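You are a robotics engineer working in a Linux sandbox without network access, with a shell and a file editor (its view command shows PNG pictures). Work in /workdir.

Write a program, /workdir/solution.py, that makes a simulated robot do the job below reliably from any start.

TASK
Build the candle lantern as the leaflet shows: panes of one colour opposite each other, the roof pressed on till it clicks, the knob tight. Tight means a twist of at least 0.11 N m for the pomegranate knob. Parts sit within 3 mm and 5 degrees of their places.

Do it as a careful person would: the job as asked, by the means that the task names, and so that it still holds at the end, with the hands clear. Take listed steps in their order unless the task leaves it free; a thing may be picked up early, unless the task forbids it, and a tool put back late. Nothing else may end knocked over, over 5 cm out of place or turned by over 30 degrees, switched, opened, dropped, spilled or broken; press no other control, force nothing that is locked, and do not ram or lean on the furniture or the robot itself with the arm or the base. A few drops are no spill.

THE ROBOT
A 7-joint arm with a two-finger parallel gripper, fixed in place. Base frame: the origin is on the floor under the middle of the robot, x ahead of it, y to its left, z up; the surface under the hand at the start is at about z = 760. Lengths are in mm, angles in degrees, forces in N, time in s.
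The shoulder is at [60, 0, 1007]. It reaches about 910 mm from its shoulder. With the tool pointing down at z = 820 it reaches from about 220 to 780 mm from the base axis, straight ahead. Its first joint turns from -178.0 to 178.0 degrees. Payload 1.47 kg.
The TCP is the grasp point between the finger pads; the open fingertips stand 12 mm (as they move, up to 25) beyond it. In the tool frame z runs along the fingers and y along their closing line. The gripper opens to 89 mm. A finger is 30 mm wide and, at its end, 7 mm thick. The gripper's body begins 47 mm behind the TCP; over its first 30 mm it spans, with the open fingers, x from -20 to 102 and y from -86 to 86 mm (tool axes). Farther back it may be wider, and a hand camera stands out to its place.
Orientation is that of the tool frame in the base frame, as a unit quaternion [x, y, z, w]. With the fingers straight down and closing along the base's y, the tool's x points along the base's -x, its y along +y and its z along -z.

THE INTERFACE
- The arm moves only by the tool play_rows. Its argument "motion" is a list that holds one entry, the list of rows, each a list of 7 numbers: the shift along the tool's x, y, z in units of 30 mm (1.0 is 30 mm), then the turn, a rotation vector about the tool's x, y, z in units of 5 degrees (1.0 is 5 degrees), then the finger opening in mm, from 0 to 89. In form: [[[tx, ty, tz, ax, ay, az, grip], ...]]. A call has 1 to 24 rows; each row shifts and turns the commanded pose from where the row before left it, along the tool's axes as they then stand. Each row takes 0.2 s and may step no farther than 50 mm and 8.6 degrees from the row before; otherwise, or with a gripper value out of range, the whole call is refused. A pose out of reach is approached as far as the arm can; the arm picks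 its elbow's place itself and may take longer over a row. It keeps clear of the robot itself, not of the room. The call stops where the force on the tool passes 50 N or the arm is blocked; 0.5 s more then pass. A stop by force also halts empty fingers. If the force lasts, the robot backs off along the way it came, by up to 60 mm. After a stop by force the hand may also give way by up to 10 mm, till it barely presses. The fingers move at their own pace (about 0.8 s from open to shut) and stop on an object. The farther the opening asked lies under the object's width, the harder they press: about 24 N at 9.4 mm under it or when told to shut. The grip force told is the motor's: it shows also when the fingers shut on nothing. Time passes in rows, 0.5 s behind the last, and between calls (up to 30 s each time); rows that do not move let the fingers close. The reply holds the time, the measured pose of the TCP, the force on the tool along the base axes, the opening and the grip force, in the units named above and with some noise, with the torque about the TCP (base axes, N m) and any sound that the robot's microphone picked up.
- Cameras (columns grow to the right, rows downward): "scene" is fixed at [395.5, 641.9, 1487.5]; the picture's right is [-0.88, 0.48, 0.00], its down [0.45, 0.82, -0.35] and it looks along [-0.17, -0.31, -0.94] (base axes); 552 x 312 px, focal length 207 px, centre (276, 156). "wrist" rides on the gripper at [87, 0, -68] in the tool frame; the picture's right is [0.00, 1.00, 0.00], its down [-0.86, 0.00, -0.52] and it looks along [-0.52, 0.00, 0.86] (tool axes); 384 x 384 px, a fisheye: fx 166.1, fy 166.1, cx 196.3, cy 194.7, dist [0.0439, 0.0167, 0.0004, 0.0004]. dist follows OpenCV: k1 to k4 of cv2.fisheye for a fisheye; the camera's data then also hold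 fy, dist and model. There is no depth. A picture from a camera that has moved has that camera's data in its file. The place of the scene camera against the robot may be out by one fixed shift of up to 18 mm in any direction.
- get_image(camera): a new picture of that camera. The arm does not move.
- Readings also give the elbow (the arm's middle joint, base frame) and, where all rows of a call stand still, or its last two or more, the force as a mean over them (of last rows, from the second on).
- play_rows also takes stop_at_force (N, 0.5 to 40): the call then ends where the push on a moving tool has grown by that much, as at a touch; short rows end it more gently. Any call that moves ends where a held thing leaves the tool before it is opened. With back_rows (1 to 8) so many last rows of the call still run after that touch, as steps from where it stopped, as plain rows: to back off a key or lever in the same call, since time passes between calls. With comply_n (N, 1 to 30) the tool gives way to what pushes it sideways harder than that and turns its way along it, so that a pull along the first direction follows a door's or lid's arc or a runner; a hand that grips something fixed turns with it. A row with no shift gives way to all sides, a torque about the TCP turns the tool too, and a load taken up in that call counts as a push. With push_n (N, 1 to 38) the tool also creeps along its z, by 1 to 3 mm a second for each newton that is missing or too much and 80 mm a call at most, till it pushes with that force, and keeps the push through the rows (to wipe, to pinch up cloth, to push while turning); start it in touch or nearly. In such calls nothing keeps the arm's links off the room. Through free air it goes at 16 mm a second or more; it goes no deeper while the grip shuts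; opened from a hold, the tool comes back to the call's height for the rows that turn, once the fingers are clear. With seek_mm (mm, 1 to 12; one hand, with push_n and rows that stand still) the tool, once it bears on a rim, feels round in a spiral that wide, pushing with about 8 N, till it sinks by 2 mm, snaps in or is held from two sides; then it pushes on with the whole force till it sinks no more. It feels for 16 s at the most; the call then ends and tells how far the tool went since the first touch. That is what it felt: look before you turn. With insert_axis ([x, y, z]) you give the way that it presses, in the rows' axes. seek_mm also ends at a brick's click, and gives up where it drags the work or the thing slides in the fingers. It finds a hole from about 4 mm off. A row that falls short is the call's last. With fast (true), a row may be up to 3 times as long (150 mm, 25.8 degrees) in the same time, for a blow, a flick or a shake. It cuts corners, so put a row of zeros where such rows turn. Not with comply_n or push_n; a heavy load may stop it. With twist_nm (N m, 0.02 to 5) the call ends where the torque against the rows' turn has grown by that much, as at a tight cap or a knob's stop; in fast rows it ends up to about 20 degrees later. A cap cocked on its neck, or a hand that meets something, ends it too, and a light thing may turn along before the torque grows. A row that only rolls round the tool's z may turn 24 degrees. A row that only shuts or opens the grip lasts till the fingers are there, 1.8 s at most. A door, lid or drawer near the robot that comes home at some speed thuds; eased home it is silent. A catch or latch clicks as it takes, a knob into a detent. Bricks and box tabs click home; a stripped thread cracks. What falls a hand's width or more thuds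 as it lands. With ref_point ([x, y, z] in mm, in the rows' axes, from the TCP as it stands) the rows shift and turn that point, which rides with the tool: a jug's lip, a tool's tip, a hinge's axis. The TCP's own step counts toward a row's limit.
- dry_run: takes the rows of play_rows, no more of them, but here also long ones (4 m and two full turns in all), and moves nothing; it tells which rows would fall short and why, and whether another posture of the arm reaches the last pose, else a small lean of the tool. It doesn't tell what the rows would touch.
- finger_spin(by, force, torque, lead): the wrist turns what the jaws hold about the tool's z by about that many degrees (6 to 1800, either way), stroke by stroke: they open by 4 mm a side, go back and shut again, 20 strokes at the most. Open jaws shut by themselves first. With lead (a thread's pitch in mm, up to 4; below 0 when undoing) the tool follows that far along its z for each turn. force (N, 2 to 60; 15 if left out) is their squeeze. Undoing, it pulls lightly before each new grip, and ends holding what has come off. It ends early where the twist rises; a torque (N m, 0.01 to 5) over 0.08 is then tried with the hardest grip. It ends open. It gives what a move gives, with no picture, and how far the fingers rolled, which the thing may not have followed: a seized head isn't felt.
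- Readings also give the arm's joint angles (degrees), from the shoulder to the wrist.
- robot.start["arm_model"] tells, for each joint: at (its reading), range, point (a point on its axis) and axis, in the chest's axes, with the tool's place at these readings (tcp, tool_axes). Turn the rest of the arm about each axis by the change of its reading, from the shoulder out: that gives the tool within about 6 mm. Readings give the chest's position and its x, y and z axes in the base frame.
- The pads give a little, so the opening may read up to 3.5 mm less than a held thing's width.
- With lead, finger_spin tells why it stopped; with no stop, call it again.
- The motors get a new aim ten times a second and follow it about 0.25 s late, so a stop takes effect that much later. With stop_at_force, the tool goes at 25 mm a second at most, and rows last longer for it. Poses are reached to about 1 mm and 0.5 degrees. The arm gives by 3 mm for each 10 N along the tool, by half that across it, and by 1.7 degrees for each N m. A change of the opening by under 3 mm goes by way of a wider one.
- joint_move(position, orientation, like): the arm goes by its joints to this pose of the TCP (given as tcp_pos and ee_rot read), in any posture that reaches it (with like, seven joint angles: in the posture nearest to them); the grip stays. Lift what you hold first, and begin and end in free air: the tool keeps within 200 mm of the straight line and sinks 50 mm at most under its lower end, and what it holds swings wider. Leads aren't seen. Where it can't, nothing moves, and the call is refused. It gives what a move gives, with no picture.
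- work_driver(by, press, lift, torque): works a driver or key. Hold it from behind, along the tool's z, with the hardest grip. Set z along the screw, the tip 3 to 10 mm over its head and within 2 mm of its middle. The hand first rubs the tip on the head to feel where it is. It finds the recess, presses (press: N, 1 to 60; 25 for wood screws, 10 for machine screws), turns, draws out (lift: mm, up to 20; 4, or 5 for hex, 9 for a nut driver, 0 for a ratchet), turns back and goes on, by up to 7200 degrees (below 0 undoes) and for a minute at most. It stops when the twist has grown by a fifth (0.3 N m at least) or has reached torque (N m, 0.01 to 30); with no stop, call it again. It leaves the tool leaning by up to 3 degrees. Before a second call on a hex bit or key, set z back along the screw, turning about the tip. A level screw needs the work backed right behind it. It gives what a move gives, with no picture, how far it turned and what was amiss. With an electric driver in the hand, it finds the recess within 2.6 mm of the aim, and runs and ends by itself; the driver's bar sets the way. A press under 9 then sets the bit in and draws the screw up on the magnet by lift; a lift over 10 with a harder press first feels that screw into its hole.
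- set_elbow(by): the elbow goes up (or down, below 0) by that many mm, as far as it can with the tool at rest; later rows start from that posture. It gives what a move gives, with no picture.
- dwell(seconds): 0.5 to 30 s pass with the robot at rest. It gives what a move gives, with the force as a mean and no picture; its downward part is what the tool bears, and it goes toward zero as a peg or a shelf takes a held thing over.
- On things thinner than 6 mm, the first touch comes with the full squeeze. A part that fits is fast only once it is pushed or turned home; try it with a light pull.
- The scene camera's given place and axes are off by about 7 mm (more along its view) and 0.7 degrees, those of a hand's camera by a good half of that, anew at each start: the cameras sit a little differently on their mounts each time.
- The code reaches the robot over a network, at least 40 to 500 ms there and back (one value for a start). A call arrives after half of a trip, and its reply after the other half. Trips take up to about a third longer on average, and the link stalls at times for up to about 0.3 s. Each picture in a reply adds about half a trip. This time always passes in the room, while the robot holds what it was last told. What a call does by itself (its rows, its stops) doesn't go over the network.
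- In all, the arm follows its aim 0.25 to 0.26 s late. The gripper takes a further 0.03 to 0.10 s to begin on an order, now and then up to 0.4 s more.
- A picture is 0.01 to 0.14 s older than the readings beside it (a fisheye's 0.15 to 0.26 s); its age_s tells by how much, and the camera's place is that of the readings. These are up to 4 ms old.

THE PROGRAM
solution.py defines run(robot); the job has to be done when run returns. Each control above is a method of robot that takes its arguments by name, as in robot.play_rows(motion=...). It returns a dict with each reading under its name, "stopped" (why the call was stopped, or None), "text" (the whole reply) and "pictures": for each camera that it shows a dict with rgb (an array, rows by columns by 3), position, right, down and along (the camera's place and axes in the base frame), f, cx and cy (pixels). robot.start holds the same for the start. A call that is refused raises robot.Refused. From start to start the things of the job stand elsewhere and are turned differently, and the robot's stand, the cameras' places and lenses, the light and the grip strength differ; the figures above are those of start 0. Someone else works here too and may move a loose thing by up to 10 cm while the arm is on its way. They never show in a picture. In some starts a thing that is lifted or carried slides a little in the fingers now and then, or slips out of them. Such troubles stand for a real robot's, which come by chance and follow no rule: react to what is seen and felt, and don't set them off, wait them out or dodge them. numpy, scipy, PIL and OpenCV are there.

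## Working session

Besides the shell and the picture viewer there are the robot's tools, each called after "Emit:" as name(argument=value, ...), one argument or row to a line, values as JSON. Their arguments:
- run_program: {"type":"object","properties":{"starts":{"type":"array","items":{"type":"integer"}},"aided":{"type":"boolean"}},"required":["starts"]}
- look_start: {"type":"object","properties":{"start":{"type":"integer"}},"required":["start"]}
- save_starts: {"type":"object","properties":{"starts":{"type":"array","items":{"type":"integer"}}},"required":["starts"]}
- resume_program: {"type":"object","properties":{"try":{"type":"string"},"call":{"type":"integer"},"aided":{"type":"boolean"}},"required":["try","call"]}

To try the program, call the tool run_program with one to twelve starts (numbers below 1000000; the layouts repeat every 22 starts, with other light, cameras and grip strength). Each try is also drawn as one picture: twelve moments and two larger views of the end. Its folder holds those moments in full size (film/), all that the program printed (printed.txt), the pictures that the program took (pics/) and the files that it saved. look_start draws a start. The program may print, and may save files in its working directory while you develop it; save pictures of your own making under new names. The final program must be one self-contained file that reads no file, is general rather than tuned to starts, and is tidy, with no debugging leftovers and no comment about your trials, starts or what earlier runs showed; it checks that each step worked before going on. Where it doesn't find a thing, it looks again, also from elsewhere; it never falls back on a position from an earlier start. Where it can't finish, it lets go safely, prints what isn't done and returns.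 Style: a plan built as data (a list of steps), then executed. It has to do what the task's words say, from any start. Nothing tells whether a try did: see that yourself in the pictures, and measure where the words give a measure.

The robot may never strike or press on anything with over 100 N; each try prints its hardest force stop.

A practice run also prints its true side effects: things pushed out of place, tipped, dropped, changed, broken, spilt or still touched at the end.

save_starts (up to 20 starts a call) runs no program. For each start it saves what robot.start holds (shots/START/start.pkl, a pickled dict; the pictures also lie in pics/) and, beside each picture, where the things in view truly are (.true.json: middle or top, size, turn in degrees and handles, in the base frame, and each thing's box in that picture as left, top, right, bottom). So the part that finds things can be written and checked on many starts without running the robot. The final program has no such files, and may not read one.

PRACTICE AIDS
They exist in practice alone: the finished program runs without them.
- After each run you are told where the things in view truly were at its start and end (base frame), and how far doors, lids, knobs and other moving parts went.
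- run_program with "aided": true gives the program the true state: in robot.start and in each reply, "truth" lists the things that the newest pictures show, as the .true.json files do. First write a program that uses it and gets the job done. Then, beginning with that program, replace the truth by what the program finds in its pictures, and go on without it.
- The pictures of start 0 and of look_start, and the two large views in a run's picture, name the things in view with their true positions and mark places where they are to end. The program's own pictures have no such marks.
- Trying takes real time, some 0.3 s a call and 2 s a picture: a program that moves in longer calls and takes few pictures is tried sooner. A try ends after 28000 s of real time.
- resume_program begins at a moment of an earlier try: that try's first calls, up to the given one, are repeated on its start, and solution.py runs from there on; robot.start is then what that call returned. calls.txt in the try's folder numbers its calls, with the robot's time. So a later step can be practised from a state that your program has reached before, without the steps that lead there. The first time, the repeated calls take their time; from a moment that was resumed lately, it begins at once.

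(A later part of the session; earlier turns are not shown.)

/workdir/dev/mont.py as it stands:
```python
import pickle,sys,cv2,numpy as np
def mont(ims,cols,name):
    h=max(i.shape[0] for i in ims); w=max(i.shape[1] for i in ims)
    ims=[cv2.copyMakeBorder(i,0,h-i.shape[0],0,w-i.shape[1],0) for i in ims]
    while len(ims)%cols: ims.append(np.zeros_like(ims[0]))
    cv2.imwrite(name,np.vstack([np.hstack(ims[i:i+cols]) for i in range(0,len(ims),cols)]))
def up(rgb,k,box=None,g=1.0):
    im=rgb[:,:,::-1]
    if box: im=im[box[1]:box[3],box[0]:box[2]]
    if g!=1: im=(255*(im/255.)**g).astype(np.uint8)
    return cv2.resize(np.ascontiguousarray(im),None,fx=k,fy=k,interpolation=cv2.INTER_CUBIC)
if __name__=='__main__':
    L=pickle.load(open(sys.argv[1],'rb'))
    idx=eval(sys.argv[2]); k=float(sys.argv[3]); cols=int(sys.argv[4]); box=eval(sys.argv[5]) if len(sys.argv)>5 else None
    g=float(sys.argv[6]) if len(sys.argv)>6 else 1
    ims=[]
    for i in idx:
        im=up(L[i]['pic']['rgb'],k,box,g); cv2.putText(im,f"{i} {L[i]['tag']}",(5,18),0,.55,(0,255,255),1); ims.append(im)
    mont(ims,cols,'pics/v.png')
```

```bash
cd /workdir && cat dev/src/e_job.py; cat dev/wrap.py
```

```text
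# ---------------------------------------------------------------- the plan

# Each step sets a `part` on its `seat` on a `base`. The seat's `mouth` lies that much higher. The
# part looks alike at its `turns` about its axis, and the fingers fit its seat at the `seat_turns`.
# `grips` bring it there, `regrips` stand it up first, and `nudges` are tried if it catches.
Step = namedtuple("Step", "name part base seat mouth turns seat_turns grips regrips nudges")

ANY_TURN, QUARTERS, HALVES = range(0, 360, 15), range(0, 360, 90), (0, 180)
RING_OF_NUDGES = [(0, 0)] + [apply(turn(z=a), (r, 0, 0))[:2] for r in (1.5, 3) for a in (0, 180, 90, 270)]
PANE_NUDGES = [(0, 0), (1.1, 0), (-1.1, 0), (0, 0), (2.2, 0), (-2.2, 0), (0, 2.5), (0, -2.5)]
SLANTS = range(-90, 91, 5)

PANE_GRIPS = [
    grip_at(PANE_HEIGHT - 14 + higher, 20, PANE_THICKNESS, 26, slant, along=along,
            cost=(along / 15) ** 2 + higher / 4)
    for slant in range(-50, 51, 5) for along in (0, -10, 10, -20, 20) for higher in (0, 6)]
PANE_REGRIPS = [
    grip_at(PANE_HEIGHT - 30, 10, PANE_WIDTH, FULL_OPENING, slant, across=90) for slant in range(-50, 51, 10)]


def pane_step(name, part, side):
    seat = turn(z=side) @ shift(0, GROOVE_OFFSET, FRAME_FLOOR)
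    return Step(name, part, "frame", seat, POST_TOP - FRAME_FLOOR, HALVES, HALVES, PANE_GRIPS, PANE_REGRIPS, PANE_NUDGES)


PLAN = [
    Step("candle", CANDLE, "frame", shift(z=FRAME_FLOOR), RING_TOP - FRAME_FLOOR, ANY_TURN, QUARTERS,
         [grip_at(CANDLE_HEIGHT, depth, CANDLE_WIDTH, opening, cost=(34 - depth) / 8 + (64 - opening) / 8)
          for depth in (34, 22) for opening in (64, 52)],
         [grip_at(30, depth, CANDLE_WIDTH, 60, slant, cost=(14 - depth) / 4)
          for slant in SLANTS for depth in (14, 10, 7)],
         RING_OF_NUDGES),
    pane_step("first red pane", RED_PANE, 0),
    pane_step("second red pane", RED_PANE, 180),
    pane_step("first green pane", GREEN_PANE, 90),
    pane_step("second green pane", GREEN_PANE, 270),
    Step("roof", ROOF, "frame", shift(z=POST_TOP - ROOF_LIP), ROOF_LIP, QUARTERS, QUARTERS,
         [grip_at(CHIMNEY_FOOT, -1.5, CHIMNEY_WIDTH, 56)], [], RING_OF_NUDGES),
    Step("knob", KNOB, "roof", shift(z=CHIMNEY_TOP), STUD_TOP - CHIMNEY_TOP, ANY_TURN, ANY_TURN,
         [grip_at(KNOB_WAIST, depth, KNOB_WIDTH, opening, cost=(16 - depth) / 3 + (52 - opening) / 8)
          for depth in (16, 8) for opening in (52, 42)],
         [grip_at(KNOB_WAIST, depth, KNOB_WIDTH, 50, slant, aside, cost=(11 - depth) / 2 + abs(aside) / 8)
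          for slant in SLANTS for depth in (11, 8, 6) for aside in (0, -4, 4)],
         [(0, 0)]),
]

ATTEMPTS = 8
KNOB_TORQUE, KNOB_LEAD = 0.2, 1.0
LIKELY, SURE = 0.35, 0.6
LOWEST_FLIGHT = TABLE_Z + 130
SURVEYS = [(430, (-22, 14, 50, 86)), (520, (-40, -4, 32, 68, 104))]


# ------------------------------------------------------------- the builder

class Builder:
    """Keeps track of where things are, and carries out the steps."""

    def __init__(self, robot):
        self.robot = robot
        self.arm = Arm(robot)
        self.camera = Camera(robot.start["pictures"]["wrist"], self.arm.reading)
        self.things = {}
        self.boards = {}
        self.built = ["frame"]
        self.held = None
        self.taken_from = None
        self.lost_at = {}
        self.fastened = set()

    def others(self, name, around=None):
        """The known things apart from this one; with a point, only those near it."""
        return [thing for key, thing in self.things.items()
                if key != name and (around is None or apart(thing.middle, around) < 260)]

    def seat(self, step):
        return self.things[step.base].pose @ step.seat

    # ---- moving about

    def flight_height(self, way, opening):
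        """The lowest height at which the hand and its load clear everything along these polar terms."""
        tools = [within_reach(terms) for terms in way]
        tops = [thing.points[:, 2].max() for thing in self.things.values()
                if min(apart(thing.middle, place(tool)) for tool in tools) < 220]
        level = max([LOWEST_FLIGHT] + [top + (28 if self.held else 14) for top in tops])
        body = np.vstack([hand(round(opening)).points] + ([self.held.points] if self.held else []))
        return level - min((body @ tool[2, :3]).min() for tool in tools)

    def travel(self, goal, opening=None):
        """Goes up, over and down to a pose."""
        arm = self.arm
        start, end = posture(arm.aim), posture(goal)
        start[3] = arm.roll + wrap(start[3] - arm.roll)
        narrowest = arm.width if opening is None else min(arm.width, opening)
        height = self.flight_height(np.linspace(start, end, 12), narrowest)
        rise, fall = start.copy(), end.copy()
        rise[2], fall[2] = max(start[2], height), max(end[2], height)
        for a, b in ((start, rise), (rise, fall), (fall, end)):
            if a is rise and opening is not None:
                arm.opening = opening
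            size = np.linalg.norm((b - a) * (1, np.radians(b[0]), 1, 5, 5, 5))
            if size > 2 or a is rise:
                step = 25.0 if self.held else 35.0
                arm.move(*map(within_reach, np.linspace(a, b, int(size / step * 1.2) + 2)[1:]), step=step)

    # ---- looking

    def look(self):
        """A picture, taken once the arm has come to rest."""
        arm = self.arm
        arm.note(self.robot.dwell(seconds=0.5))
        data = self.robot.get_image(camera="wrist")["pictures"]["wrist"]
        picture = Picture(self.camera, data, arm.reading, arm.width)
        arm.agree_with(picture)
        return picture

    def look_from(self, views):
        """Pictures from these poses of the empty hand, each drawn in until the arm reaches it."""
        if abs(posture(views[-1]) - posture(self.arm.pose))[[1, 3]].sum() < abs(
                posture(views[0]) - posture(self.arm.pose))[[1, 3]].sum():
            views = views[::-1]
        pictures = []
        for terms in map(posture, views):
            terms[0] = max(terms[0], NEAREST + 20)
            terms[2] = max(terms[2], self.flight_height([terms], FULL_OPENING) + 1)
            while stretch(tool_pose(*terms)) > FULL_STRETCH:
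                terms[0] -= 5
            self.travel(tool_pose(*terms), FULL_OPENING)
            pictures.append(self.look())
        return pictures

    def survey(self, radius, azimuths):
        return self.look_from([tool_pose(radius, azimuth, TABLE_Z + 340, lean_out=20) for azimuth in azimuths])

    def look_over(self, point, height):
        radius, azimuth = posture(shift(*point))[:2]
        return self.look_from([tool_pose(radius, azimuth, height, roll) for roll in (-60, 60)])

    def look_closely(self, thing):
        """Two pictures from just above a thing. A standing pane is seen from both its faces."""
        if thing.shape not in (RED_PANE, GREEN_PANE) or tilt(thing.pose) > 30:
            return self.look_over(thing.middle, LOWEST_FLIGHT)
        over = shift(*thing.middle[:2], LOWEST_FLIGHT) @ turn(z=bearing(thing.pose[:3, 0]))
        tool = min((over @ turn(z=a) @ DOWN for a in HALVES), key=lambda pose: abs(posture(pose)[3]))
        return self.look_from([tool @ shift(-self.camera.mount[0, 3], side) for side in (-80, 80)])

    def calibrate(self, frame, survey):
        """Looks at the frame from several sides, and fits both its pose and the camera's mount."""
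        over = shift(*frame.middle[:2], TABLE_Z) @ turn(z=bearing(frame.pose[:3, 0]))
        over = min((over @ turn(z=a) for a in QUARTERS), key=lambda pose: abs(posture(pose @ DOWN)[3]))
        pictures = self.look_from([
            over @ shift(z=height) @ turn(z=roll) @ DOWN @ shift(-back) @ turn(y=lean)
            for height, roll, back, lean in ((145, -90, 60, 0), (250, 0, 0, 0), (170, 0, 0, 20), (145, 90, 20, 0))])
        self.camera.learn_mount(survey + pictures)
        self.camera.correction = np.eye(4)
        _, frame = climb(Thing(FRAME, over), pictures, (16, 16, 0, 0, 0, 8), rounds=4)
        return fit(frame, pictures, (10, 10, 0.4, 0.05, 0.05, 5), mount_spread=(4, 4, 4, 0.5, 0.5, 0.5))

    def find_frame(self):
        """Finds the frame, and notes where the other things seem to be."""
        for radius, azimuths in SURVEYS + SURVEYS[:1]:
            survey = self.survey(radius, azimuths)
            self.camera.balance(survey)
            for _, guess in distinct(search(FRAME, survey, SHOULDER, FARTHEST))[:2]:
                _, guess = search(FRAME, self.look_over(guess.middle, TABLE_Z + 250), guess.middle, 130, count=3)[0]
                share, frame = self.calibrate(guess, survey)
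                if share > SURE:
                    self.things["frame"] = frame
                    self.take_stock(survey)
                    return
        raise Trouble("the frame is nowhere to be seen")

    def take_stock(self, pictures):
        """Notes the likeliest place of the rack, of each part and of the spare board."""
        self.find_rack(pictures)
        for step in PLAN:
            matches = self.matches(step, pictures, SHOULDER, FARTHEST)
            if matches:
                self.things[step.name] = matches[0][1]
        for merit, board in search(BOARD, pictures, SHOULDER, FARTHEST, self.others(None)):
            if merit > SURE and all(apart(board.middle, known.middle) > 190 for known in self.boards.values()):
                self.boards["spare"] = board

    def find_rack(self, pictures):
        """Notes the rack, if the pictures show a board with panes in its slots."""
        def filling(rack):
            return sum(max(likeness(Thing(pane, rack.pose @ slot), pictures) for pane in (RED_PANE, GREEN_PANE))
                       for slot in SLOTS)

        racks = [rack for merit, rack in search(RACK, pictures, SHOULDER, FARTHEST) if merit > LIKELY]
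        rack = max(racks, key=filling, default=None)
        if rack and filling(rack) > 0.3:
            self.things["rack"], self.boards["rack"] = Thing(HOLDERS, rack.pose), Thing(BOARD, rack.pose)

    def matches(self, step, pictures, around, within):
        """What the pictures show near a point that may be this step's part, with its merit, best first."""
        part, others = step.part, self.others(step.name, None if within > 300 else around)
        panes = part in (RED_PANE, GREEN_PANE)
        found = search(part, pictures, around, within, others, count=8 if within > 300 else 3)
        if step.base in self.built and apart(place(self.seat(step)), around) < within + 30:
            for lift in (0, step.mouth) if step.mouth < 20 else (0,):
                found.append(settle(Thing(part, shift(z=lift) @ self.seat(step)), pictures, others, nimble=False))
        if panes and "rack" in self.things:
            for slot in SLOTS:
                guess = Thing(part, self.things["rack"].pose @ slot)
                if apart(guess.middle, around) < within and likeness(guess, pictures, others) > 0.05:
                    merit, pane = settle_upright(guess, pictures, others)
                    found.append((merit + 0.2 - apart(pane.middle, SHOULDER if within > 300 else around) / 5e3, pane))
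        taken = [thing.middle for thing in others if thing.shape is part or thing.shape.colour == part.colour == "dark"]
        return distinct([(merit, thing) for merit, thing in found
                         if merit > LIKELY and all(np.linalg.norm(thing.middle - m) > 40 for m in taken)])

    def whereabouts(self, step):
        """Places to look for a part: where it was last, and then what ever wider searches turn up."""
        known = self.things.pop(step.name, None)
        if known:
            yield known
        last = known.middle if known else self.lost_at.get(step.name)
        for sweep in ([None] if last is not None else []) + SURVEYS:
            self.things.pop(step.name, None)
            pictures = self.survey(*sweep) if sweep else self.look_over(last, TABLE_Z + 290)
            if step.part in (RED_PANE, GREEN_PANE):
                self.find_rack(pictures)
            around = (SHOULDER, FARTHEST) if sweep else (last, 300)
            yield from (thing for _, thing in self.matches(step, pictures, *around)[:2])

    def locate(self, step):
        """The part as seen from close by."""
        for guess in self.whereabouts(step):
            for _ in range(2):
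                self.things[step.name] = guess
                pictures = self.look_closely(guess)
                self.follow_lantern(pictures)
                matches = self.matches(step, pictures, guess.middle, 130)
                if not matches or matches[0][0] < SURE:
                    break
                thing = matches[0][1]
                if apart(thing.middle, guess.middle) < 30:
                    self.things[step.name] = thing
                    return thing
                guess = thing
        self.things.pop(step.name, None)
        raise Missing(f"the {step.name} is nowhere to be seen")

    def follow_lantern(self, pictures, load=()):
        """Updates the pose of what is built, if the pictures show it from close by. Returns whether they do."""
        name = "roof" if "roof" in self.built else "frame"
        old = self.things[name]
        if min(apart(old.middle, place(p.told)) for p in pictures) > 150:
            return False
        others = self.others(name, old.middle) + list(load)
        spread = (3, 3, 0.2, 0.02, 0.02, 2)
        share, new = fit(old, pictures, spread, others)
        if share < 0.45:
            return False
        self.shift_lantern(new.pose @ inverse(old.pose))
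        return True

    def shift_lantern(self, motion):
        for name in self.built:
            self.things[name] = self.things[name].moved(motion)

    def find_lantern_again(self):
        """Looks for what is built round its last place, in case it has been moved."""
        old = self.things["frame"]
        pictures = self.look_over(old.middle, TABLE_Z + 290)
        placed = [self.things[name].moved(inverse(old.pose)) for name in self.built]
        whole = Part("dark", FRAME_FLOOR, 60, [(0, OBLONG)], FRAME.slack, *[
            (colour, apply(thing.pose, solid))
            for thing in placed for colour, solid in zip(thing.shape.colours, thing.shape.solids)])
        found = search(whole, pictures, old.middle, 160, count=4)
        if not found or found[0][0] < LIKELY:
            raise Missing("the lantern is no longer to be seen")
        self.shift_lantern(found[0][1].pose @ inverse(old.pose))
        self.follow_lantern(self.look_over(self.things["frame"].middle, LOWEST_FLIGHT))

    # ---- handling

    def choose(self, step, thing, goals, grips):
        """The best way to bring a thing to one of the goals that the arm can follow, or None."""
        room = Room(self.others(step.name), self.boards.values())
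        for source, grip, goal in room.transfers(alike(thing.pose, step.turns), goals, grips)[:6]:
            stations = [posture(pose) for pose in (self.arm.aim, source @ grip.pose, goal @ grip.pose)]
            way = [within_reach(terms) for a, b in zip(stations, stations[1:]) for terms in np.linspace(a, b, 8)[1:]]
            if self.arm.can_follow(way):
                return source, grip, goal
        return None

    def take(self, step, source, grip):
        arm, tool = self.arm, source @ grip.pose
        above = within_reach(posture(approach(tool, APPROACH)))
        self.travel(above, grip.opening)
        arm.steady(above, 0.4 if grip.opening - grip.width < 8 else 0.9)
        arm.feel(approach(tool, 30), 6)
        arm.feel(tool, 6)
        miss = inverse(arm.pose) @ tool
        if np.linalg.norm(place(miss)) > 5:
            raise Trouble(f"the fingers met something above the {step.name}")
        arm.grip(grip.width)
        miss = inverse(arm.pose) @ tool
        slip = shift(miss[0, 3], 0, miss[2, 3]) @ turn(y=rotation_vector(miss)[1])
        self.held, self.taken_from = Thing(step.part, slip @ inverse(grip.pose)), (source, grip)
        del self.things[step.name]
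        arm.move(within_reach(posture(shift(z=28) @ arm.aim)), step=8)

    def check_hold(self, picture):
        """Measures how far the held part has slid. A pane shows only its edge, so it is left to touch."""
        if self.held.shape in (RED_PANE, GREEN_PANE):
            return
        tool = picture.tool
        thing, others = self.held.moved(tool), self.others(None, place(tool))
        _, thing = climb(thing, [picture], (0, 0, 4, 0, 0, 0), others)
        share, thing = fit(thing, [picture], (1, 0.3, 4, 0.3, 1.5, 0.5), others, axes=tool[:3, :3])
        if share > 0.4:
            self.held = thing.moved(inverse(tool))

    def tool_for(self, pose):
        """The pose of the tool that has the held part at this pose."""
        return pose @ inverse(self.held.pose)

    def release(self, step, pose, grip):
        self.arm.open(parting(grip))
        self.things[step.name], self.held = Thing(step.part, pose), None
        self.arm.move(within_reach(posture(approach(self.arm.aim, 40))), step=10)

    def set_down(self, step, goal, grip):
        """Lowers the held part until it stands, and lets it go."""
        self.travel(within_reach(posture(shift(z=40) @ self.tool_for(goal))))
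        self.check_hold(self.look())
        tool = self.tool_for(goal)
        self.arm.steady(shift(z=26) @ tool, 0.6)
        self.arm.feel(shift(z=-6) @ tool, 2.5, step=1.5)
        self.release(step, goal, grip)

    def free_places(self, step, thing):
        """Upright poses where the part may be set down: an empty slot, or on a board."""
        others = self.others(step.name)
        if step.part in (RED_PANE, GREEN_PANE):
            places, space = [self.things["rack"].pose @ slot for slot in SLOTS if "rack" in self.things], 20
        else:
            points = box(np.linspace(-60, 60, 4), np.linspace(-90, 90, 5), (BOARD_HEIGHT,))
            places, space = [board.pose @ shift(*point) for board in self.boards.values() for point in points], 45
            places = places or [shift(*thing.middle[:2], thing.points[:, 2].min())]
        return [pose for pose in places if apart(place(pose), SHOULDER) < 660 and all(
            other.gap([apply(pose, (0, 0, z)) for z in heights]) > space
            for other in others for heights in [(10, 50) if space > 20 else (50,)])]

    def rearrange(self, step, thing):
        """Stands a part up where it can be gripped for its seat; if it lies too tightly for that, lays it clear."""
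        places = self.free_places(step, thing)
        turns = step.turns if step.turns is HALVES else range(0, 360, 30)
        way = self.choose(step, thing, [pose @ turn(z=a) for pose in places for a in turns], step.regrips)
        if way is None and tilt(thing.pose) > 30:
            room = Room(self.others(step.name), self.boards.values())
            lying = thing.moved(shift(*-thing.middle[:2], -thing.points[:, 2].min())).pose
            goals = [pose @ turn(z=a) @ lying for pose in places for a in turns]
            goals.sort(key=lambda goal: -Thing(step.part, goal @ shift(z=80)).gap(room.things))
            goals = [pose for goal in goals[:10] for pose in alike(goal, step.turns)[::len(step.turns) // 2]]
            way = self.choose(step, thing, goals, step.regrips)
        if way is None:
            raise Trouble(f"there is no way to grip the {step.name} as it lies")
        source, grip, goal = way
        self.take(step, source, grip)
        self.set_down(step, goal, grip)

    def insert(self, step, goal):
        """Lowers the held part into its seat. Where it catches on the mouth, it tries a little to the side."""
        arm = self.arm
        start = step.mouth + (26 if step.part in (RED_PANE, GREEN_PANE) else 6)
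        for nudge in step.nudges:
            tool = self.tool_for(goal @ shift(*nudge))
            arm.steady(shift(z=start) @ tool, 0.45)
            arm.feel(shift(z=step.mouth - 8) @ tool, 3, step=1.5)
            height = arm.pose[2, 3] - tool[2, 3]
            if height < step.mouth - 3 or step.part is KNOB:
                break
            start = height + 4
            arm.move(shift(z=4) @ arm.aim)
        else:
            raise Trouble(f"the {step.name} does not go into its seat")
        if step.part is KNOB or step.part is ROOF:
            return
        if step.mouth > 20:
            arm.feel(shift(z=20) @ tool, 8)
        if arm.pose[2, 3] - tool[2, 3] > 40 or not arm.feel(shift(z=-5) @ tool, 4, step=2):
            raise Trouble(f"the {step.name} did not come to rest in its seat")

    def mount(self, step, source, grip, goal):
        """Takes a part to its seat and fastens it there."""
        on_base = inverse(self.things[step.base].pose) @ goal
        self.take(step, source, grip)
        view = posture(self.tool_for(goal) @ shift(-2.2 * step.part.core))
        view[2] = self.flight_height([view], grip.width) + 1
        self.travel(within_reach(view))
        picture = self.look()
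        self.check_hold(picture)
        if not self.follow_lantern([picture], [self.held.moved(picture.tool)]):
            self.put_back(step)
            self.find_lantern_again()
            return
        goal = self.things[step.base].pose @ on_base
        self.travel(shift(z=step.mouth + 28) @ self.tool_for(goal))
        self.insert(step, goal)
        if step.part is ROOF:
            self.click_home(step)
        if step.part is KNOB:
            self.screw_tight(step, goal, grip)
        self.release(step, goal, grip)

    def click_home(self, step):
        for force in (10, 18):
            self.arm.press(force)
            if self.clicked():
                self.fastened.add(step.name)
                break
        self.arm.press(2, rows=4)

    def clicked(self):
        """Whether the last sound of the roof's catch was that of it taking."""
        sounds = [s for s in self.arm.sounds if any(word in s for word in ("snap", "click", "pop"))]
        return bool(sounds) and not sounds[-1].rstrip("'] ").endswith("pop")

    def screw_tight(self, step, goal, grip):
        """Turns the held knob down its stud until the twist rises."""
        arm, home = self.arm, self.tool_for(goal)
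        arm.press(3, rows=4)
        self.things[step.name], self.held = Thing(KNOB, shift(z=step.mouth) @ goal), None
        for _ in range(8):
            if arm.spin(KNOB_TORQUE, KNOB_LEAD):
                self.fastened.add(step.name)
                return
            arm.steady(shift(z=max(arm.pose[2, 3] - home[2, 3], 0)) @ home, 0.6)
            arm.grip(grip.width)
        raise Trouble("the knob turns but does not get tight")

    def put_back(self, step):
        source, grip = self.taken_from
        self.set_down(step, source, grip)

    def let_go(self, step):
        """Frees the hand after some trouble: what it holds goes back to where it came from."""
        if self.held and self.arm.held_width:
            try:
                self.put_back(step)
            except Trouble as trouble:
                print(f"{step.name}: {trouble}")
        if self.held:
            self.lost_at[step.name] = place(self.arm.pose)
            self.held = None
        self.arm.open(min(self.arm.width + 12, FULL_OPENING))

    def is_seated(self, step, thing):
        offset = inverse(self.seat(step)) @ thing.pose
        return apart(place(offset), (0, 0)) < 2.5 and abs(offset[2, 3]) < 3 and tilt(offset) < 4

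    def advance(self, step):
        """Looks at a part and does the next thing that it needs. Returns whether it needed nothing."""
        thing = self.locate(step)
        if self.is_seated(step, thing) and (step.part not in (ROOF, KNOB) or step.name in self.fastened):
            self.built.append(step.name)
            return True
        goals = [self.seat(step) @ turn(z=angle) for angle in step.seat_turns]
        way = self.choose(step, thing, goals, step.grips) if tilt(thing.pose) < 30 else None
        if way:
            self.mount(step, *way)
        else:
            self.rearrange(step, thing)
        return False

    def carry_out(self, step):
        for _ in range(ATTEMPTS):
            try:
                if self.advance(step):
                    return
            except Missing:
                raise
            except (Trouble, self.robot.Refused) as trouble:
                print(f"{step.name}: {trouble}")
                self.let_go(step)
        raise Trouble(f"the {step.name} could not be fitted")

    def withdraw(self):
        terms = posture(self.arm.aim)
        terms[2] = max(terms[2], TABLE_Z + 300)
        self.travel(within_reach(terms), FULL_OPENING)


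def run(robot):
    builder = Builder(robot)
    to_do = list(PLAN)
    try:
        builder.find_frame()
        while to_do:
            builder.carry_out(to_do[0])
            print(f"{to_do.pop(0).name}: in place")
    except (Trouble, robot.Refused) as trouble:
        print(f"Stopped: {trouble}. Not done: {', '.join(step.name for step in to_do)}.")
    builder.withdraw()


# ======== practice only: logging
import pickle, time, traceback
np.set_printoptions(precision=1, suppress=True, linewidth=200)
_LOG, _T, _now = [], {}, [0.0]
_NAMES = {id(FRAME): 'lantern frame', id(ROOF): 'lantern roof', id(CANDLE): 'lantern candle', id(KNOB): 'pomegranate knob', id(RED_PANE): 'red glass pane', id(GREEN_PANE): 'green glass pane'}
_H = {id(FRAME): 59.5, id(ROOF): 33, id(CANDLE): 26, id(KNOB): 20, id(RED_PANE): 52, id(GREEN_PANE): 52}
def _desc(t):
    if id(t.shape) not in _H: return f'{t.middle}'
    c = apply(t.pose, (0, 0, _H[id(t.shape)])); out = f'{c} y{bearing(t.pose[:3,0]):.1f} t{tilt(t.pose):.1f}'
    tr = [x for x in _T.get('last', []) if x['name'] == _NAMES[id(t.shape)]]
    if tr:
        x = min(tr, key=lambda x: np.linalg.norm(c - x['centre'])); out += f" (err {c - x['centre']} y{x['yaw']:.0f} t{x['tilt']})"
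    return out
def _say(*a): print(f'[{_now[0]:.0f}]', *a)
class _Robot:
    def __init__(s, r): s.r = r; s.start = r.start; s.Refused = r.Refused
    def __getattr__(s, n):
        def f(**k):
            d = getattr(s.r, n)(**k); _now[0] = d.get('time_s', _now[0])
            if n == 'get_image':
                t = d.get('truth') or []; _T['last'] = t['things'] if isinstance(t, dict) else t
            if d.get('heard'): _say('   heard', d['heard'], d.get('tcp_pos'))
            if n == 'finger_spin': _say('   spin', d['stopped'], d.get('fingers rolled'), d['tcp_pos'], d['gripper_width'], d['wrist_torque'])
            elif n == 'dry_run' and 'short' in d['text']: _say('   dry', d['text'][:150])
            elif d.get('stopped') and 'as much as was asked' not in d['stopped']: _say('   stopped', d['stopped'][:90], d.get('tcp_pos'), d.get('gripper_width'))
            return d
        return f
def _hook(cls, name, after):
    old = getattr(cls, name)
    def new(self, *a, **k):
        r = old(self, *a, **k); after(self, r, *a, **k); return r
    setattr(cls, name, new)
def _keep(b, p):
    _LOG.append(dict(t=_now[0], told=p.told, reading=p.reading, rgb=p.rgb, w=b.arm.width, truth=_T.get('last'), corr=b.camera.correction, mount=b.camera.mount, gain=b.camera.gain,
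                     things={k: v.pose for k, v in b.things.items()}, boards={k: v.pose for k, v in b.boards.items()}, built=list(b.built), held=b.held.pose if b.held else None))
_hook(Builder, 'look', _keep)
_hook(Builder, 'calibrate', lambda b, r, *a: _say(f'calib {r[0]:.2f}', _desc(r[1]), place(b.camera.correction), rotation_vector(b.camera.correction) * 10))
_hook(Builder, 'take_stock', lambda b, r, *a: _say('stock', {k: tuple(int(x) for x in v.middle[:2]) for k, v in b.things.items()}, list(b.boards)))
_hook(Builder, 'matches', lambda b, r, step, p, around, within: within < 800 and _say(f' #{len(_LOG)-1}', step.name, *[f'{m:.2f} {_desc(t)};' for m, t in r[:1]], [round(float(m), 2) for m, t in r[1:3]]))
_hook(Builder, 'choose', lambda b, r, *a: r is None and _say('  no way') or r and max(180 - tilt(r[0] @ r[1].pose), 180 - tilt(r[2] @ r[1].pose)) > 9 and _say('  way', posture(r[0] @ r[1].pose), posture(r[2] @ r[1].pose), place(r[1].pose), r[1].width))
_ch = Builder.check_hold
def _check(b, p):
    h = b.held; _ch(b, p)
    if h is not b.held: _say(f' #{len(_LOG)-1} hold', place(b.held.pose) - place(h.pose), rotation_vector(b.held.pose @ inverse(h.pose)), _desc(b.held.moved(p.tool)).partition('(')[2])
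    elif h.shape.core != 35: _say(f' #{len(_LOG)-1} hold NOT SEEN')
Builder.check_hold = _check
_fl = Builder.follow_lantern
def _follow(b, p, load=()):
    f = b.things['frame']; r = _fl(b, p, load); d = place(b.things['frame'].pose) - place(f.pose)
    if load and not r or np.linalg.norm(d) > 0.8: _say(f' #{len(_LOG)-1} lantern', r, d)
    return r
Builder.follow_lantern = _follow
_fe = Arm.feel
def _feel(a, goal, force, step=4.0):
    r = _fe(a, goal, force, step)
    if r: _say('   touch', place(a.pose) - place(goal), force)
    return r
Arm.feel = _feel
_run = run
def run(robot):
    t0 = time.process_time()
    try: _run(_Robot(robot))
    finally:
        pickle.dump(_LOG, open('log.pkl', 'wb')); _say('cpu', round(time.process_time() - t0))
```

```bash
cd /workdir && cat runs/016_start0/printed.txt; ls runs/016_start0; cat dev/tools.py
```

```text
[63] calib 0.91 [371.4 486.  819.2] y44.6 t0.0 (err [-0.6 -0.   0.2] y-136 t0) [-1.   1.7 -1.6] [ 0.7 -0.6 -0.9]
[63] stock {'frame': (371, 485), 'rack': (171, 604), 'candle': (368, 324), 'first red pane': (241, 657), 'second red pane': (103, 549), 'first green pane': (194, 622), 'second green pane': (149, 584), 'roof': (571, 130), 'knob': (327, 255)} ['rack', 'spare']
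[104]  #11 candle 0.80 [367.5 325.2 785. ] y12.3 t0.6 (err [-0.5 -0.8 -1. ] y-156 t0); []
[125]  #12 hold [-0.9  0.2  0.2] [-0.1 -0.3 -0. ] err [-1.3 -1.3 -1. ] y-154 t0)
[137]    touch [-0.4 -0.3  3.9] 3
[139]    touch [-0.5 -0.5  4.4] 4
[155]  #14 candle 0.92 [371.9 486.4 799.5] y8.4 t0.4 (err [-0.1 -0.6 -0.5] y-154 t0); []
candle: in place
[164]  #16 first red pane 1.05 [241.3 656.1 820.9] y127.2 t0.1 (err [-0.7 -0.9 -0.1] y-53 t0); [0.39]
[204]    touch [ 0.2 -0.   5.4] 4
[216]  #19 first red pane 0.75 [339.  519.4 826. ] y44.6 t0.2 (err [-0.   0.4 -0. ] y-136 t0); []
first red pane: in place
[226]  #21 second red pane 1.06 [102.3 551.8 821. ] y127.2 t0.3 (err [-0.7 -0.2  0. ] y-53 t0); [0.43]
[272]    touch [-0.6 -0.7  5. ] 4
[284]  #24 second red pane 0.77 [404.8 452.8 825.9] y-135.4 t0.1 (err [-0.2 -0.2 -0.1] y-135 t0); [0.47]
second red pane: in place
[295]  #26 first green pane 1.06 [194.8 621.5 820.7] y127.5 t0.3 (err [-1.2 -0.5 -0.3] y-53 t0); []
[341]    touch [ 0.1 -0.   5.7] 4
[352]  #29 first green pane 0.83 [337.6 452.8 826. ] y134.9 t0.2 (err [-1.4 -0.2 -0. ] y-45 t0); [0.58]
first green pane: in place
[362]  #31 second green pane 1.02 [148.5 586.5 820.9] y127.4 t0.2 (err [-0.5 -0.5 -0.1] y-53 t0); []
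[404]    touch [0.5 0.1 5.7] 4
[417]  #34 second green pane 0.81 [404.9 519.4 825.8] y-45.3 t0.2 (err [-1.1  0.4 -0.2] y-45 t0); [0.71]
second green pane: in place
[431]  #36 roof 0.85 [570.7 129.8 800.7] y-38.1 t0.3 (err [-0.3 -0.2 -1.3] y-38 t0); []
[457]  #37 hold [-0.3 -0.1 -0.9] [ 0.4  0.  -0.1] err [-0.8 -0.1 -0.2] y-45 t0)
[471]    heard snap [371.2, 485.6, 934.4]
[487]  #39 roof 0.87 [371.3 485.9 902.9] y44.3 t0.1 (err [-0.7 -0.1 -0.1] y-46 t0); [0.81]
roof: in place
[504]  #41 knob 0.87 [327.3 255.9 779.9] y15.2 t0.2 (err [-0.7 -0.1 -0.1] y146 t0); []
[527]  #42 hold [ 0.9  0.1 -1.4] [ 0.   0.3 -0. ] err [0.4 0.7 1.7] y160 t0)
[539]    touch [0.5 0.7 9.5] 3
[566]    heard pop [371.3, 485.9, 964.3]
[566]    spin it has come off its thread and is still held 340.0 [371.3, 485.9, 964.3] 29.5 [0.01, 0.01, 0.01]
[632]    spin None 1060.0 [372.2, 486.0, 960.0] 44.3 [-0.05, 0.01, -0.03]
[682]    spin the twist at the wrist rose to the torque asked for 478.0 [372.8, 486.0, 958.8] 44.2 [-0.03, -0.02, 0.01]
[698]  #44 knob 0.81 [371.3 486.  949.4] y44.9 t0.7 (err [-0.7  0.   0.4] y63 t0); []
knob: in place
[701] cpu 94
calls.txt
film
film.png
log.pkl
pics
printed.txt
solution.py
import sys,pickle,glob,time,numpy as np,cv2
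sys.path.insert(0,'/workdir/dev')
from mont import mont,up
np.set_printoptions(precision=2, suppress=True, linewidth=170)
def source(upto='z'):
    return ''.join(open(f).read() for f in sorted(glob.glob('/workdir/dev/src/*.py')) if f.split('/')[-1][0]<=upto)
def load(g,upto='z'):
    exec(compile(source(upto),'sol','exec'),g)
def overlay(pic,rgb,things,k=3,pad=14,g=.7,others=(),size=None,text=None):
    uv=np.vstack([pic.pixels(t.points) for t in things])
    x0,y0=np.clip(uv.min(0)-pad,0,370).astype(int); x1,y1=np.clip(uv.max(0)+pad,12,383).astype(int)
    if size: k=size/max(x1-x0,y1-y0)
    im=cv2.resize((255*(rgb[y0:y1,x0:x1,::-1]/255.)**g).astype(np.uint8),None,fx=k,fy=k,interpolation=cv2.INTER_CUBIC)
    for t in things:
        for c,P,u,n in pic.outline(t,others):
            for p in u: cv2.circle(im,tuple(np.round(((p-[x0,y0]+.5)*k-.5)*16).astype(int)),14,(255,255,0),-1,cv2.LINE_AA,4)
    if text: cv2.putText(im,text,(3,14),0,.45,(0,255,255),1)
    return im
def colourmap(p):
    a=np.zeros((384,384,3))
    for c,col in dict(dark=(255,255,255),red=(0,0,255),green=(0,255,0),brass=(0,255,255),blue=(255,80,0)).items(): a+=p.match[c][...,None]*col
    return (np.clip(a,0,255)*p.open[...,None]+(1-p.open[...,None])*p.rgb[...,::-1]*.6).astype(np.uint8)
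def truths(e):
    t=e['truth'] or []; return t['things'] if isinstance(t,dict) else t
def loadlog(g,f,n=4):
    L=[e for e in pickle.load(open(f,'rb')) if e['pic'].get('model')=='fisheye']
    e=L[0]; T=np.eye(4); T[:3,3]=e['p']; T[:3,:3]=e['R']; cam=g['Camera'](e['pic'],T)
    cam.mount=g['shift'](86.5,0,-67.8)@g['turn'](-24.4,-24.41,87.57)
    P=[g['Picture'](cam,e['pic'],np.vstack([np.c_[e['R'],e['p']],[0,0,0,1]]),e['w']) for e in L]; cam.balance(P[:n]); return L,P,cam
def calibrated(g,f):
    L,P,cam=loadlog(g,f)
    tr=[t for e in L[:8] for t in truths(e) if t['name']=='lantern frame'][0]
    th=g['Thing'](g['FRAME'],g['shift'](tr['centre'][0],tr['centre'][1],760)@g['turn'](z=tr['yaw']))
    F=[p for p,e in zip(P,L) if e['tag']=='f']
    if 'e3' in f: cam.balance([p for p,e in zip(P,L) if e['tag']=='all'] or P)
    s,th=g['climb'](th,F,(6,6,0,0,0,4))
    sh,th=g['fit'](th,F[1:],(10,10,.3,.05,.05,5),mount_spread=(4,4,4,.5,.5,.5))
    return L,P,cam,th,g['place'](th.pose)-[tr['centre'][0],tr['centre'][1],760]
```

View /workdir/runs/016_start0/film.png

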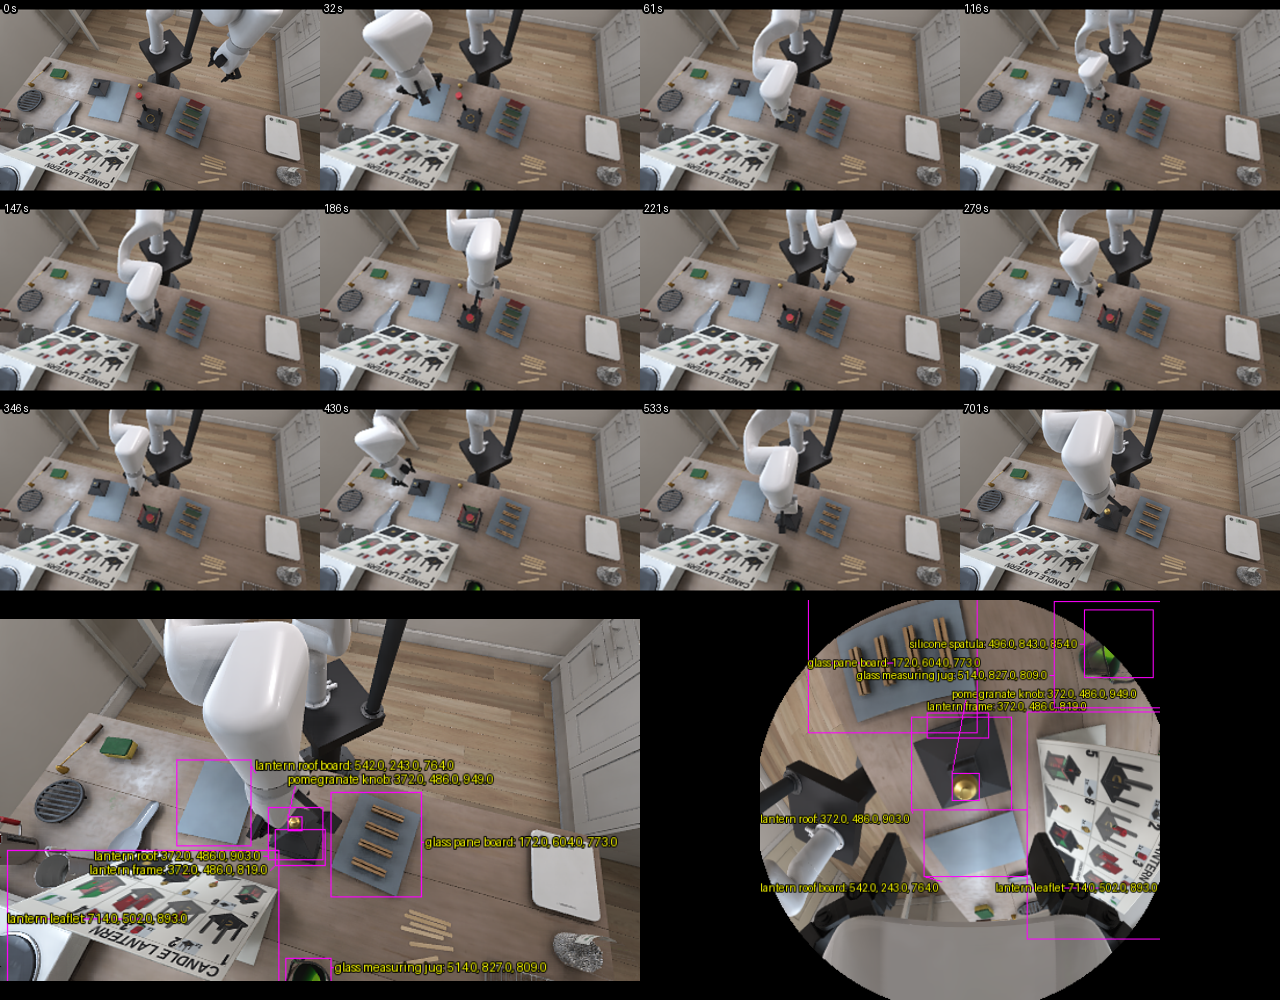

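```bash
cd /workdir && grep -n -i "finger_spin" -B6 -A3 runs/016_start0/calls.txt | cut -c1-260; grep -rn -i "spin\|pop\|thread" runs/0*/printed.txt | grep -v 016_ | cut -c1-260 | head -50
```

```text
275-275 533.3 s play_rows
276-276 534.7 s play_rows
277-277 536.0 s play_rows
278-278 537.3 s play_rows
279-279 539.0 s play_rows
280-280 540.6 s play_rows
281:281 566.5 s finger_spin
282-282 568.3 s play_rows
283-283 569.6 s play_rows
284-284 570.8 s play_rows
285:285 632.2 s finger_spin
286-286 637.8 s play_rows
287-287 638.8 s play_rows
288-288 640.1 s play_rows
289-289 641.5 s play_rows
290-290 642.9 s play_rows
291-291 644.2 s play_rows
292-292 645.6 s play_rows
293:293 682.5 s finger_spin
294-294 683.9 s play_rows
295-295 685.7 s play_rows
296-296 686.6 s play_rows
runs/010_start0/printed.txt:14:   EXTRA {'heard': 'pop'} [373.6 487.9 938.5] [0.4, -0.5, -0.4]
runs/010_start0/printed.txt:15:pull: t195.2 p[373.6 487.9 938.5] F[0.4, -0.5, -0.4] M[-0.01, -0.06, 0.01] w36.2 g23.8 mean force: [-1.26, -1.41, -1.28] | heard: pop
runs/011_start0/printed.txt:1:start: t229.9 p[371.5 485.1 969.8] F[0.8, -0.3, -1.3] M[-0.02, 0.03, 0.03] w29.8 g24.7 heard: pop | stopped in row 4: FORCE
runs/011_start0/printed.txt:3:spin: t259.7 p[371.5 485.5 968.8] F[0.0, -0.1, 0.9] M[0.0, 0.02, 0.0] w44.9 g0.1 mean force: [0.15, 0.04, 0.06] | fingers rolled: 360.0 | strokes: 4
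runs/011_start0/printed.txt:5:spin: t288.2 p[371.6 485.4 968.6] F[-0.7, -0.1, 0.2] M[-0.01, 0.0, 0.01] w44.9 g0.1 mean force: [0.01, 0.09, 0.05] | fingers rolled: 360.0 | strokes: 4
runs/011_start0/printed.txt:7:spin: t317.1 p[371.  485.6 968.3] F[0.0, 0.7, -0.2] M[-0.02, 0.0, 0.0] w44.9 g0.0 mean force: [0.05, 0.0, 0.11] | fingers rolled: 360.0 | strokes: 4
runs/011_start0/printed.txt:9:spin: t345.7 p[370.2 487.1 968.6] F[0.0, 0.6, -0.6] M[-0.01, 0.0, 0.0] w44.9 g0.0 mean force: [0.01, -0.05, -0.01] | fingers rolled: 360.0 | strokes: 4
runs/011_start0/printed.txt:11:spin: t374.3 p[368.9 486.9 969.8] F[-0.5, -0.2, 0.4] M[0.0, 0.02, -0.01] w44.9 g0.0 mean force: [0.27, -0.05, -0.24] | fingers rolled: 360.0 | strokes: 4
runs/011_start0/printed.txt:13:spin: t389.2 p[369.9 487.  969.5] F[1.0, 0.1, -0.9] M[0.0, 0.02, 0.02] w44.9 g0.0 mean force: [-0.03, 0.19, 0.11] | fingers rolled: 83.0 | strokes: 3 | stopped: the twist at the wrist rose to the torque asked for
runs/012_start0/printed.txt:25:spin 0.2: t442.9 p[371.3 486.6 965.1] F[0.3, -0.1, -0.3] M[-0.01, 0.01, -0.01] w44.9 g0.0 mean force: [-0.07, 0.04, -0.06] | fingers rolled: 2.0 | strokes: 2 | stopped: the twist at the wrist rose to the torque asked for
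runs/012_start0/printed.txt:27:spin 0.3: t455.6 p[371.3 486.9 965.4] F[0.3, 0.5, -0.1] M[0.05, 0.04, 0.02] w44.9 g0.1 mean force: [0.04, 0.02, 0.06] | fingers rolled: 2.0 | strokes: 2 | stopped: the twist at the wrist rose to the torque asked for
runs/012_start0/printed.txt:29:spin 0.45: t472.1 p[371.6 486.4 965.2] F[0.2, -0.1, -0.4] M[-0.03, -0.02, -0.01] w44.9 g0.1 mean force: [0.11, 0.16, -0.2] | fingers rolled: 90.0 | strokes: 2
runs/012_start0/printed.txt:31:spin 0.7: t487.4 p[371.6 486.5 964.6] F[-0.3, 0.2, -0.6] M[0.01, -0.02, -0.01] w44.9 g0.1 mean force: [-0.03, 0.04, -0.27] | fingers rolled: 90.0 | strokes: 2
```

```bash
cd /workdir && cat runs/011_start0/solution.py | tail -40; cat runs/011_start0/printed.txt | cut -c1-250; grep -n "finger_spin" runs/012_start0/solution.py; sed -n 15,40p runs/012_start0/printed.txt | cut -c1-250
```

```text
    def go(s,p,R=None,grip=None,step=40,deg=8,**k):
        p=np.array(p,float)
        if R is None: R=s.cR
        if grip is not None: s.grip=grip
        psi0=np.degrees(np.arctan2(-s.cR[0,1],s.cR[1,1])); psi1=np.degrees(np.arctan2(-R[0,1],R[1,1]))
        dj1=wrap(azim(p)-azim(s.p))
        d=wrap(psi1-psi0)
        d=min((d,d+360,d-360),key=lambda x:abs(s.q[6]+dj1-x)) if abs(s.q[6]+dj1-d)>178 else d
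        T0=rz(-psi0)@s.cR; T1=rz(-psi1)@R; rv=Rot.from_matrix(T0.T@T1).as_rotvec()
        n=int(max(1,np.ceil(np.linalg.norm(p-s.cp)/step),np.ceil((abs(d)+np.degrees(np.linalg.norm(rv)))/deg)))
        p0=s.cp.copy()
        poses=[(p0+(p-p0)*i/n, rz(psi0+d*i/n)@T0@Rot.from_rotvec(rv*i/n).as_matrix()) for i in range(1,n+1)]
        for i in range(0,n,24):
            r=s.play(s.rows(poses[i:i+24],s.grip),**k)
            if r['stopped'] or 'out of reach' in r['text']: s.say('stopped'); break
        return r
    def shot(s,tag,cam='wrist'):
        d=s.r.get_image(camera=cam); pic=d['pictures'][cam]; s.truth(d)
        s.log.append(dict(tag=tag,p=s.p,R=s.R,pic=pic,w=s.d['gripper_width'],truth=d.get('truth')))
        return pic
    def save(s,name): pickle.dump(s.log,open(name,'wb'))
    def cam_at(s,c,R): return s.go(np.array(c,float)-R@[87,0,-68],R)
    def at(s,n): return np.array(s.T[n]['centre'],float)

def settle(a,p,R,tol=.45):
    for i in range(6):
        a.go(p,R)
        if np.linalg.norm((np.array(p)-a.p)[:2])<tol: break
    a.say(f'settled {i}')
def run(robot):
    a=Arm(robot); a.grip=0
    try: work(a,robot)
    finally: a.save('e6.pkl')
def work(a,robot):
    a.say('start')
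    a.still(6,0,push_n=3); a.say('push')
    for i in range(8):
        d=a.note(robot.finger_spin(by=360,force=15,torque=0.15,lead=1.25)); a.sync(); a.say('spin'); a.grip=d['gripper_width']
        a.shot('spin'); print(a.T['pomegranate knob'])
        if 'twist' in d['text'] or 'tight' in d['text']: break
start: t229.9 p[371.5 485.1 969.8] F[0.8, -0.3, -1.3] M[-0.02, 0.03, 0.03] w29.8 g24.7 heard: pop | stopped in row 4: FORCE
push: t231.8 p[371.6 485.2 969.8] F[-1.3, -1.5, 2.7] M[-0.04, 0.04, 0.02] w29.8 g24.2 mean force: [-0.81, -1.36, 2.3]
spin: t259.7 p[371.5 485.5 968.8] F[0.0, -0.1, 0.9] M[0.0, 0.02, 0.0] w44.9 g0.1 mean force: [0.15, 0.04, 0.06] | fingers rolled: 360.0 | strokes: 4
{'name': 'pomegranate knob', 'centre': [372.0, 486.0, 954.0], 'size': [30.0, 30.0, 40.0], 'yaw': 146.0, 'tilt': 0, 'foot_top_z': [934.0, 974.0]}
spin: t288.2 p[371.6 485.4 968.6] F[-0.7, -0.1, 0.2] M[-0.01, 0.0, 0.01] w44.9 g0.1 mean force: [0.01, 0.09, 0.05] | fingers rolled: 360.0 | strokes: 4
{'name': 'pomegranate knob', 'centre': [372.0, 486.0, 954.0], 'size': [30.0, 30.0, 40.0], 'yaw': 146.0, 'tilt': 0, 'foot_top_z': [934.0, 974.0]}
spin: t317.1 p[371.  485.6 968.3] F[0.0, 0.7, -0.2] M[-0.02, 0.0, 0.0] w44.9 g0.0 mean force: [0.05, 0.0, 0.11] | fingers rolled: 360.0 | strokes: 4
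{'name': 'pomegranate knob', 'centre': [372.0, 486.0, 953.0], 'size': [30.0, 30.0, 40.0], 'yaw': 146.0, 'tilt': 0, 'foot_top_z': [933.0, 973.0]}
spin: t345.7 p[370.2 487.1 968.6] F[0.0, 0.6, -0.6] M[-0.01, 0.0, 0.0] w44.9 g0.0 mean force: [0.01, -0.05, -0.01] | fingers rolled: 360.0 | strokes: 4
{'name': 'pomegranate knob', 'centre': [372.0, 486.0, 952.0], 'size': [30.0, 30.0, 40.0], 'yaw': 145.0, 'tilt': 0, 'foot_top_z': [932.0, 972.0]}
spin: t374.3 p[368.9 486.9 969.8] F[-0.5, -0.2, 0.4] M[0.0, 0.02, -0.01] w44.9 g0.0 mean force: [0.27, -0.05, -0.24] | fingers rolled: 360.0 | strokes: 4
{'name': 'pomegranate knob', 'centre': [372.0, 486.0, 951.0], 'size': [30.0, 30.0, 40.0], 'yaw': 145.0, 'tilt': 0, 'foot_top_z': [931.0, 971.0]}
spin: t389.2 p[369.9 487.  969.5] F[1.0, 0.1, -0.9] M[0.0, 0.02, 0.02] w44.9 g0.0 mean force: [-0.03, 0.19, 0.11] | fingers rolled: 83.0 | strokes: 3 | stopped: the twist at the wrist rose to the torque asked for
{'name': 'pomegranate knob', 'centre': [372.0, 486.0, 950.0], 'size': [30.0, 30.0, 40.0], 'yaw': 48.0, 'tilt': 0, 'foot_top_z': [930.0, 970.0]}
95:        d=a.note(robot.finger_spin(by=90,force=30,torque=tq,lead=1)); a.sync(); a.say(f'spin {tq}'); a.grip=d['gripper_width']
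45.0 -136.0 [372.0, 486.0, 903.0]
turn 109.8: t413.0 p[371.4 486.  965.5] F[2.2, 1.9, 2.0] M[-0.02, 0.03, 0.25] w29.8 g23.9 mean force: [1.71, 2.07, 1.98]
turn 107.6: t414.6 p[371.5 486.3 965.4] F[0.7, 0.6, 2.5] M[-0.03, -0.02, 0.35] w29.8 g24.3 mean force: [0.83, 1.14, 2.35]
turn 105.7: t416.1 p[371.6 486.2 965.3] F[0.3, 0.1, 4.1] M[-0.04, 0.01, 0.34] w29.8 g23.4 mean force: [1.26, -0.17, 2.88]
45.0 -136.0 [372.0, 486.0, 903.0]
turn 103.9: t418.2 p[371.5 486.6 965.3] F[2.0, 1.7, 3.2] M[0.02, -0.03, 0.39] w29.8 g23.1 mean force: [2.28, 1.44, 2.31]
turn 101.9: t419.7 p[371.4 486.7 965.3] F[2.6, 2.0, 2.5] M[-0.05, 0.03, 0.34] w29.8 g23.1 mean force: [2.46, 2.13, 2.57]
turn 99.7: t421.2 p[371.5 486.3 965.2] F[1.4, 1.2, 2.1] M[0.0, 0.0, 0.28] w29.8 g24.3 mean force: [2.04, 1.93, 2.47]
45.0 -136.0 [372.0, 486.0, 903.0]
turn 97.4: t423.2 p[371.5 485.8 965.2] F[2.1, 1.8, 2.5] M[0.0, 0.02, 0.31] w29.8 g24.3 mean force: [1.89, 1.94, 2.35]
spin 0.2: t442.9 p[371.3 486.6 965.1] F[0.3, -0.1, -0.3] M[-0.01, 0.01, -0.01] w44.9 g0.0 mean force: [-0.07, 0.04, -0.06] | fingers rolled: 2.0 | strokes: 2 | stopped: the twist at the wrist rose to the torque asked for
47.0 -136.0 [372.0, 486.0, 903.0]
spin 0.3: t455.6 p[371.3 486.9 965.4] F[0.3, 0.5, -0.1] M[0.05, 0.04, 0.02] w44.9 g0.1 mean force: [0.04, 0.02, 0.06] | fingers rolled: 2.0 | strokes: 2 | stopped: the twist at the wrist rose to the torque asked for
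49.0 -136.0 [372.0, 486.0, 903.0]
spin 0.45: t472.1 p[371.6 486.4 965.2] F[0.2, -0.1, -0.4] M[-0.03, -0.02, -0.01] w44.9 g0.1 mean force: [0.11, 0.16, -0.2] | fingers rolled: 90.0 | strokes: 2
45.0 -136.0 [372.0, 486.0, 903.0]
spin 0.7: t487.4 p[371.6 486.5 964.6] F[-0.3, 0.2, -0.6] M[0.01, -0.02, -0.01] w44.9 g0.1 mean force: [-0.03, 0.04, -0.27] | fingers rolled: 90.0 | strokes: 2
45.0 -136.0 [372.0, 486.0, 903.0]
```

```bash
cd /workdir && sed -n 78,100p runs/012_start0/solution.py; cat > solution.py <<'E'
import numpy as np
def say(tag,d): print(tag, d['time_s'], d['tcp_pos'], d['force'], d['wrist_torque'], d['gripper_width'], d.get('heard'), d.get('stopped'))
def run(robot):
    print(robot.start['text'])
    for f in (3,6,10,14):
        say(f'push {f}', robot.play_rows(motion=[[[0,0,0,0,0,0,0]]*8], push_n=f))
    for i in range(10):
        say('pull', robot.play_rows(motion=[[[0,0,-1/30,0,0,0,0]]+[[0,0,0,0,0,0,0]]*3]))
    d=robot.get_image(camera='wrist')
    t=d['truth']; t=t['things'] if isinstance(t,dict) else t
    print([x for x in t if 'knob' in x['name'] or x['name']=='lantern roof'])
E
```

```text
    a.say(f'settled {i}')
def run(robot):
    a=Arm(robot); a.grip=45
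    try: work(a,robot)
    finally: a.save('e6.pkl')
def work(a,robot):
    a.say('start')
    settle(a,[371.7,485.8,966],a.cR)
    a.contact=True
    a.still(1,0); a.say('grip')
    a.still(6,0,push_n=12); a.say('push')
    a.still(4,0,push_n=2); a.say('relax')
    for i in range(14):
        a.play([[0,0,0,0,0,2/5,0]]+[[0]*7]*3); a.say(f'turn {a.psi():.1f}')
        if i%3==0: a.shot('k'); print(a.T['pomegranate knob']['yaw'],a.T['lantern frame']['yaw'],a.T['lantern roof']['centre'])
    a.still(1,45)
    for tq in (.2,.3,.45,.7):
        d=a.note(robot.finger_spin(by=90,force=30,torque=tq,lead=1)); a.sync(); a.say(f'spin {tq}'); a.grip=d['gripper_width']
        a.shot('spin'); print(a.T['pomegranate knob']['yaw'],a.T['lantern frame']['yaw'],a.T['lantern roof']['centre'])
```

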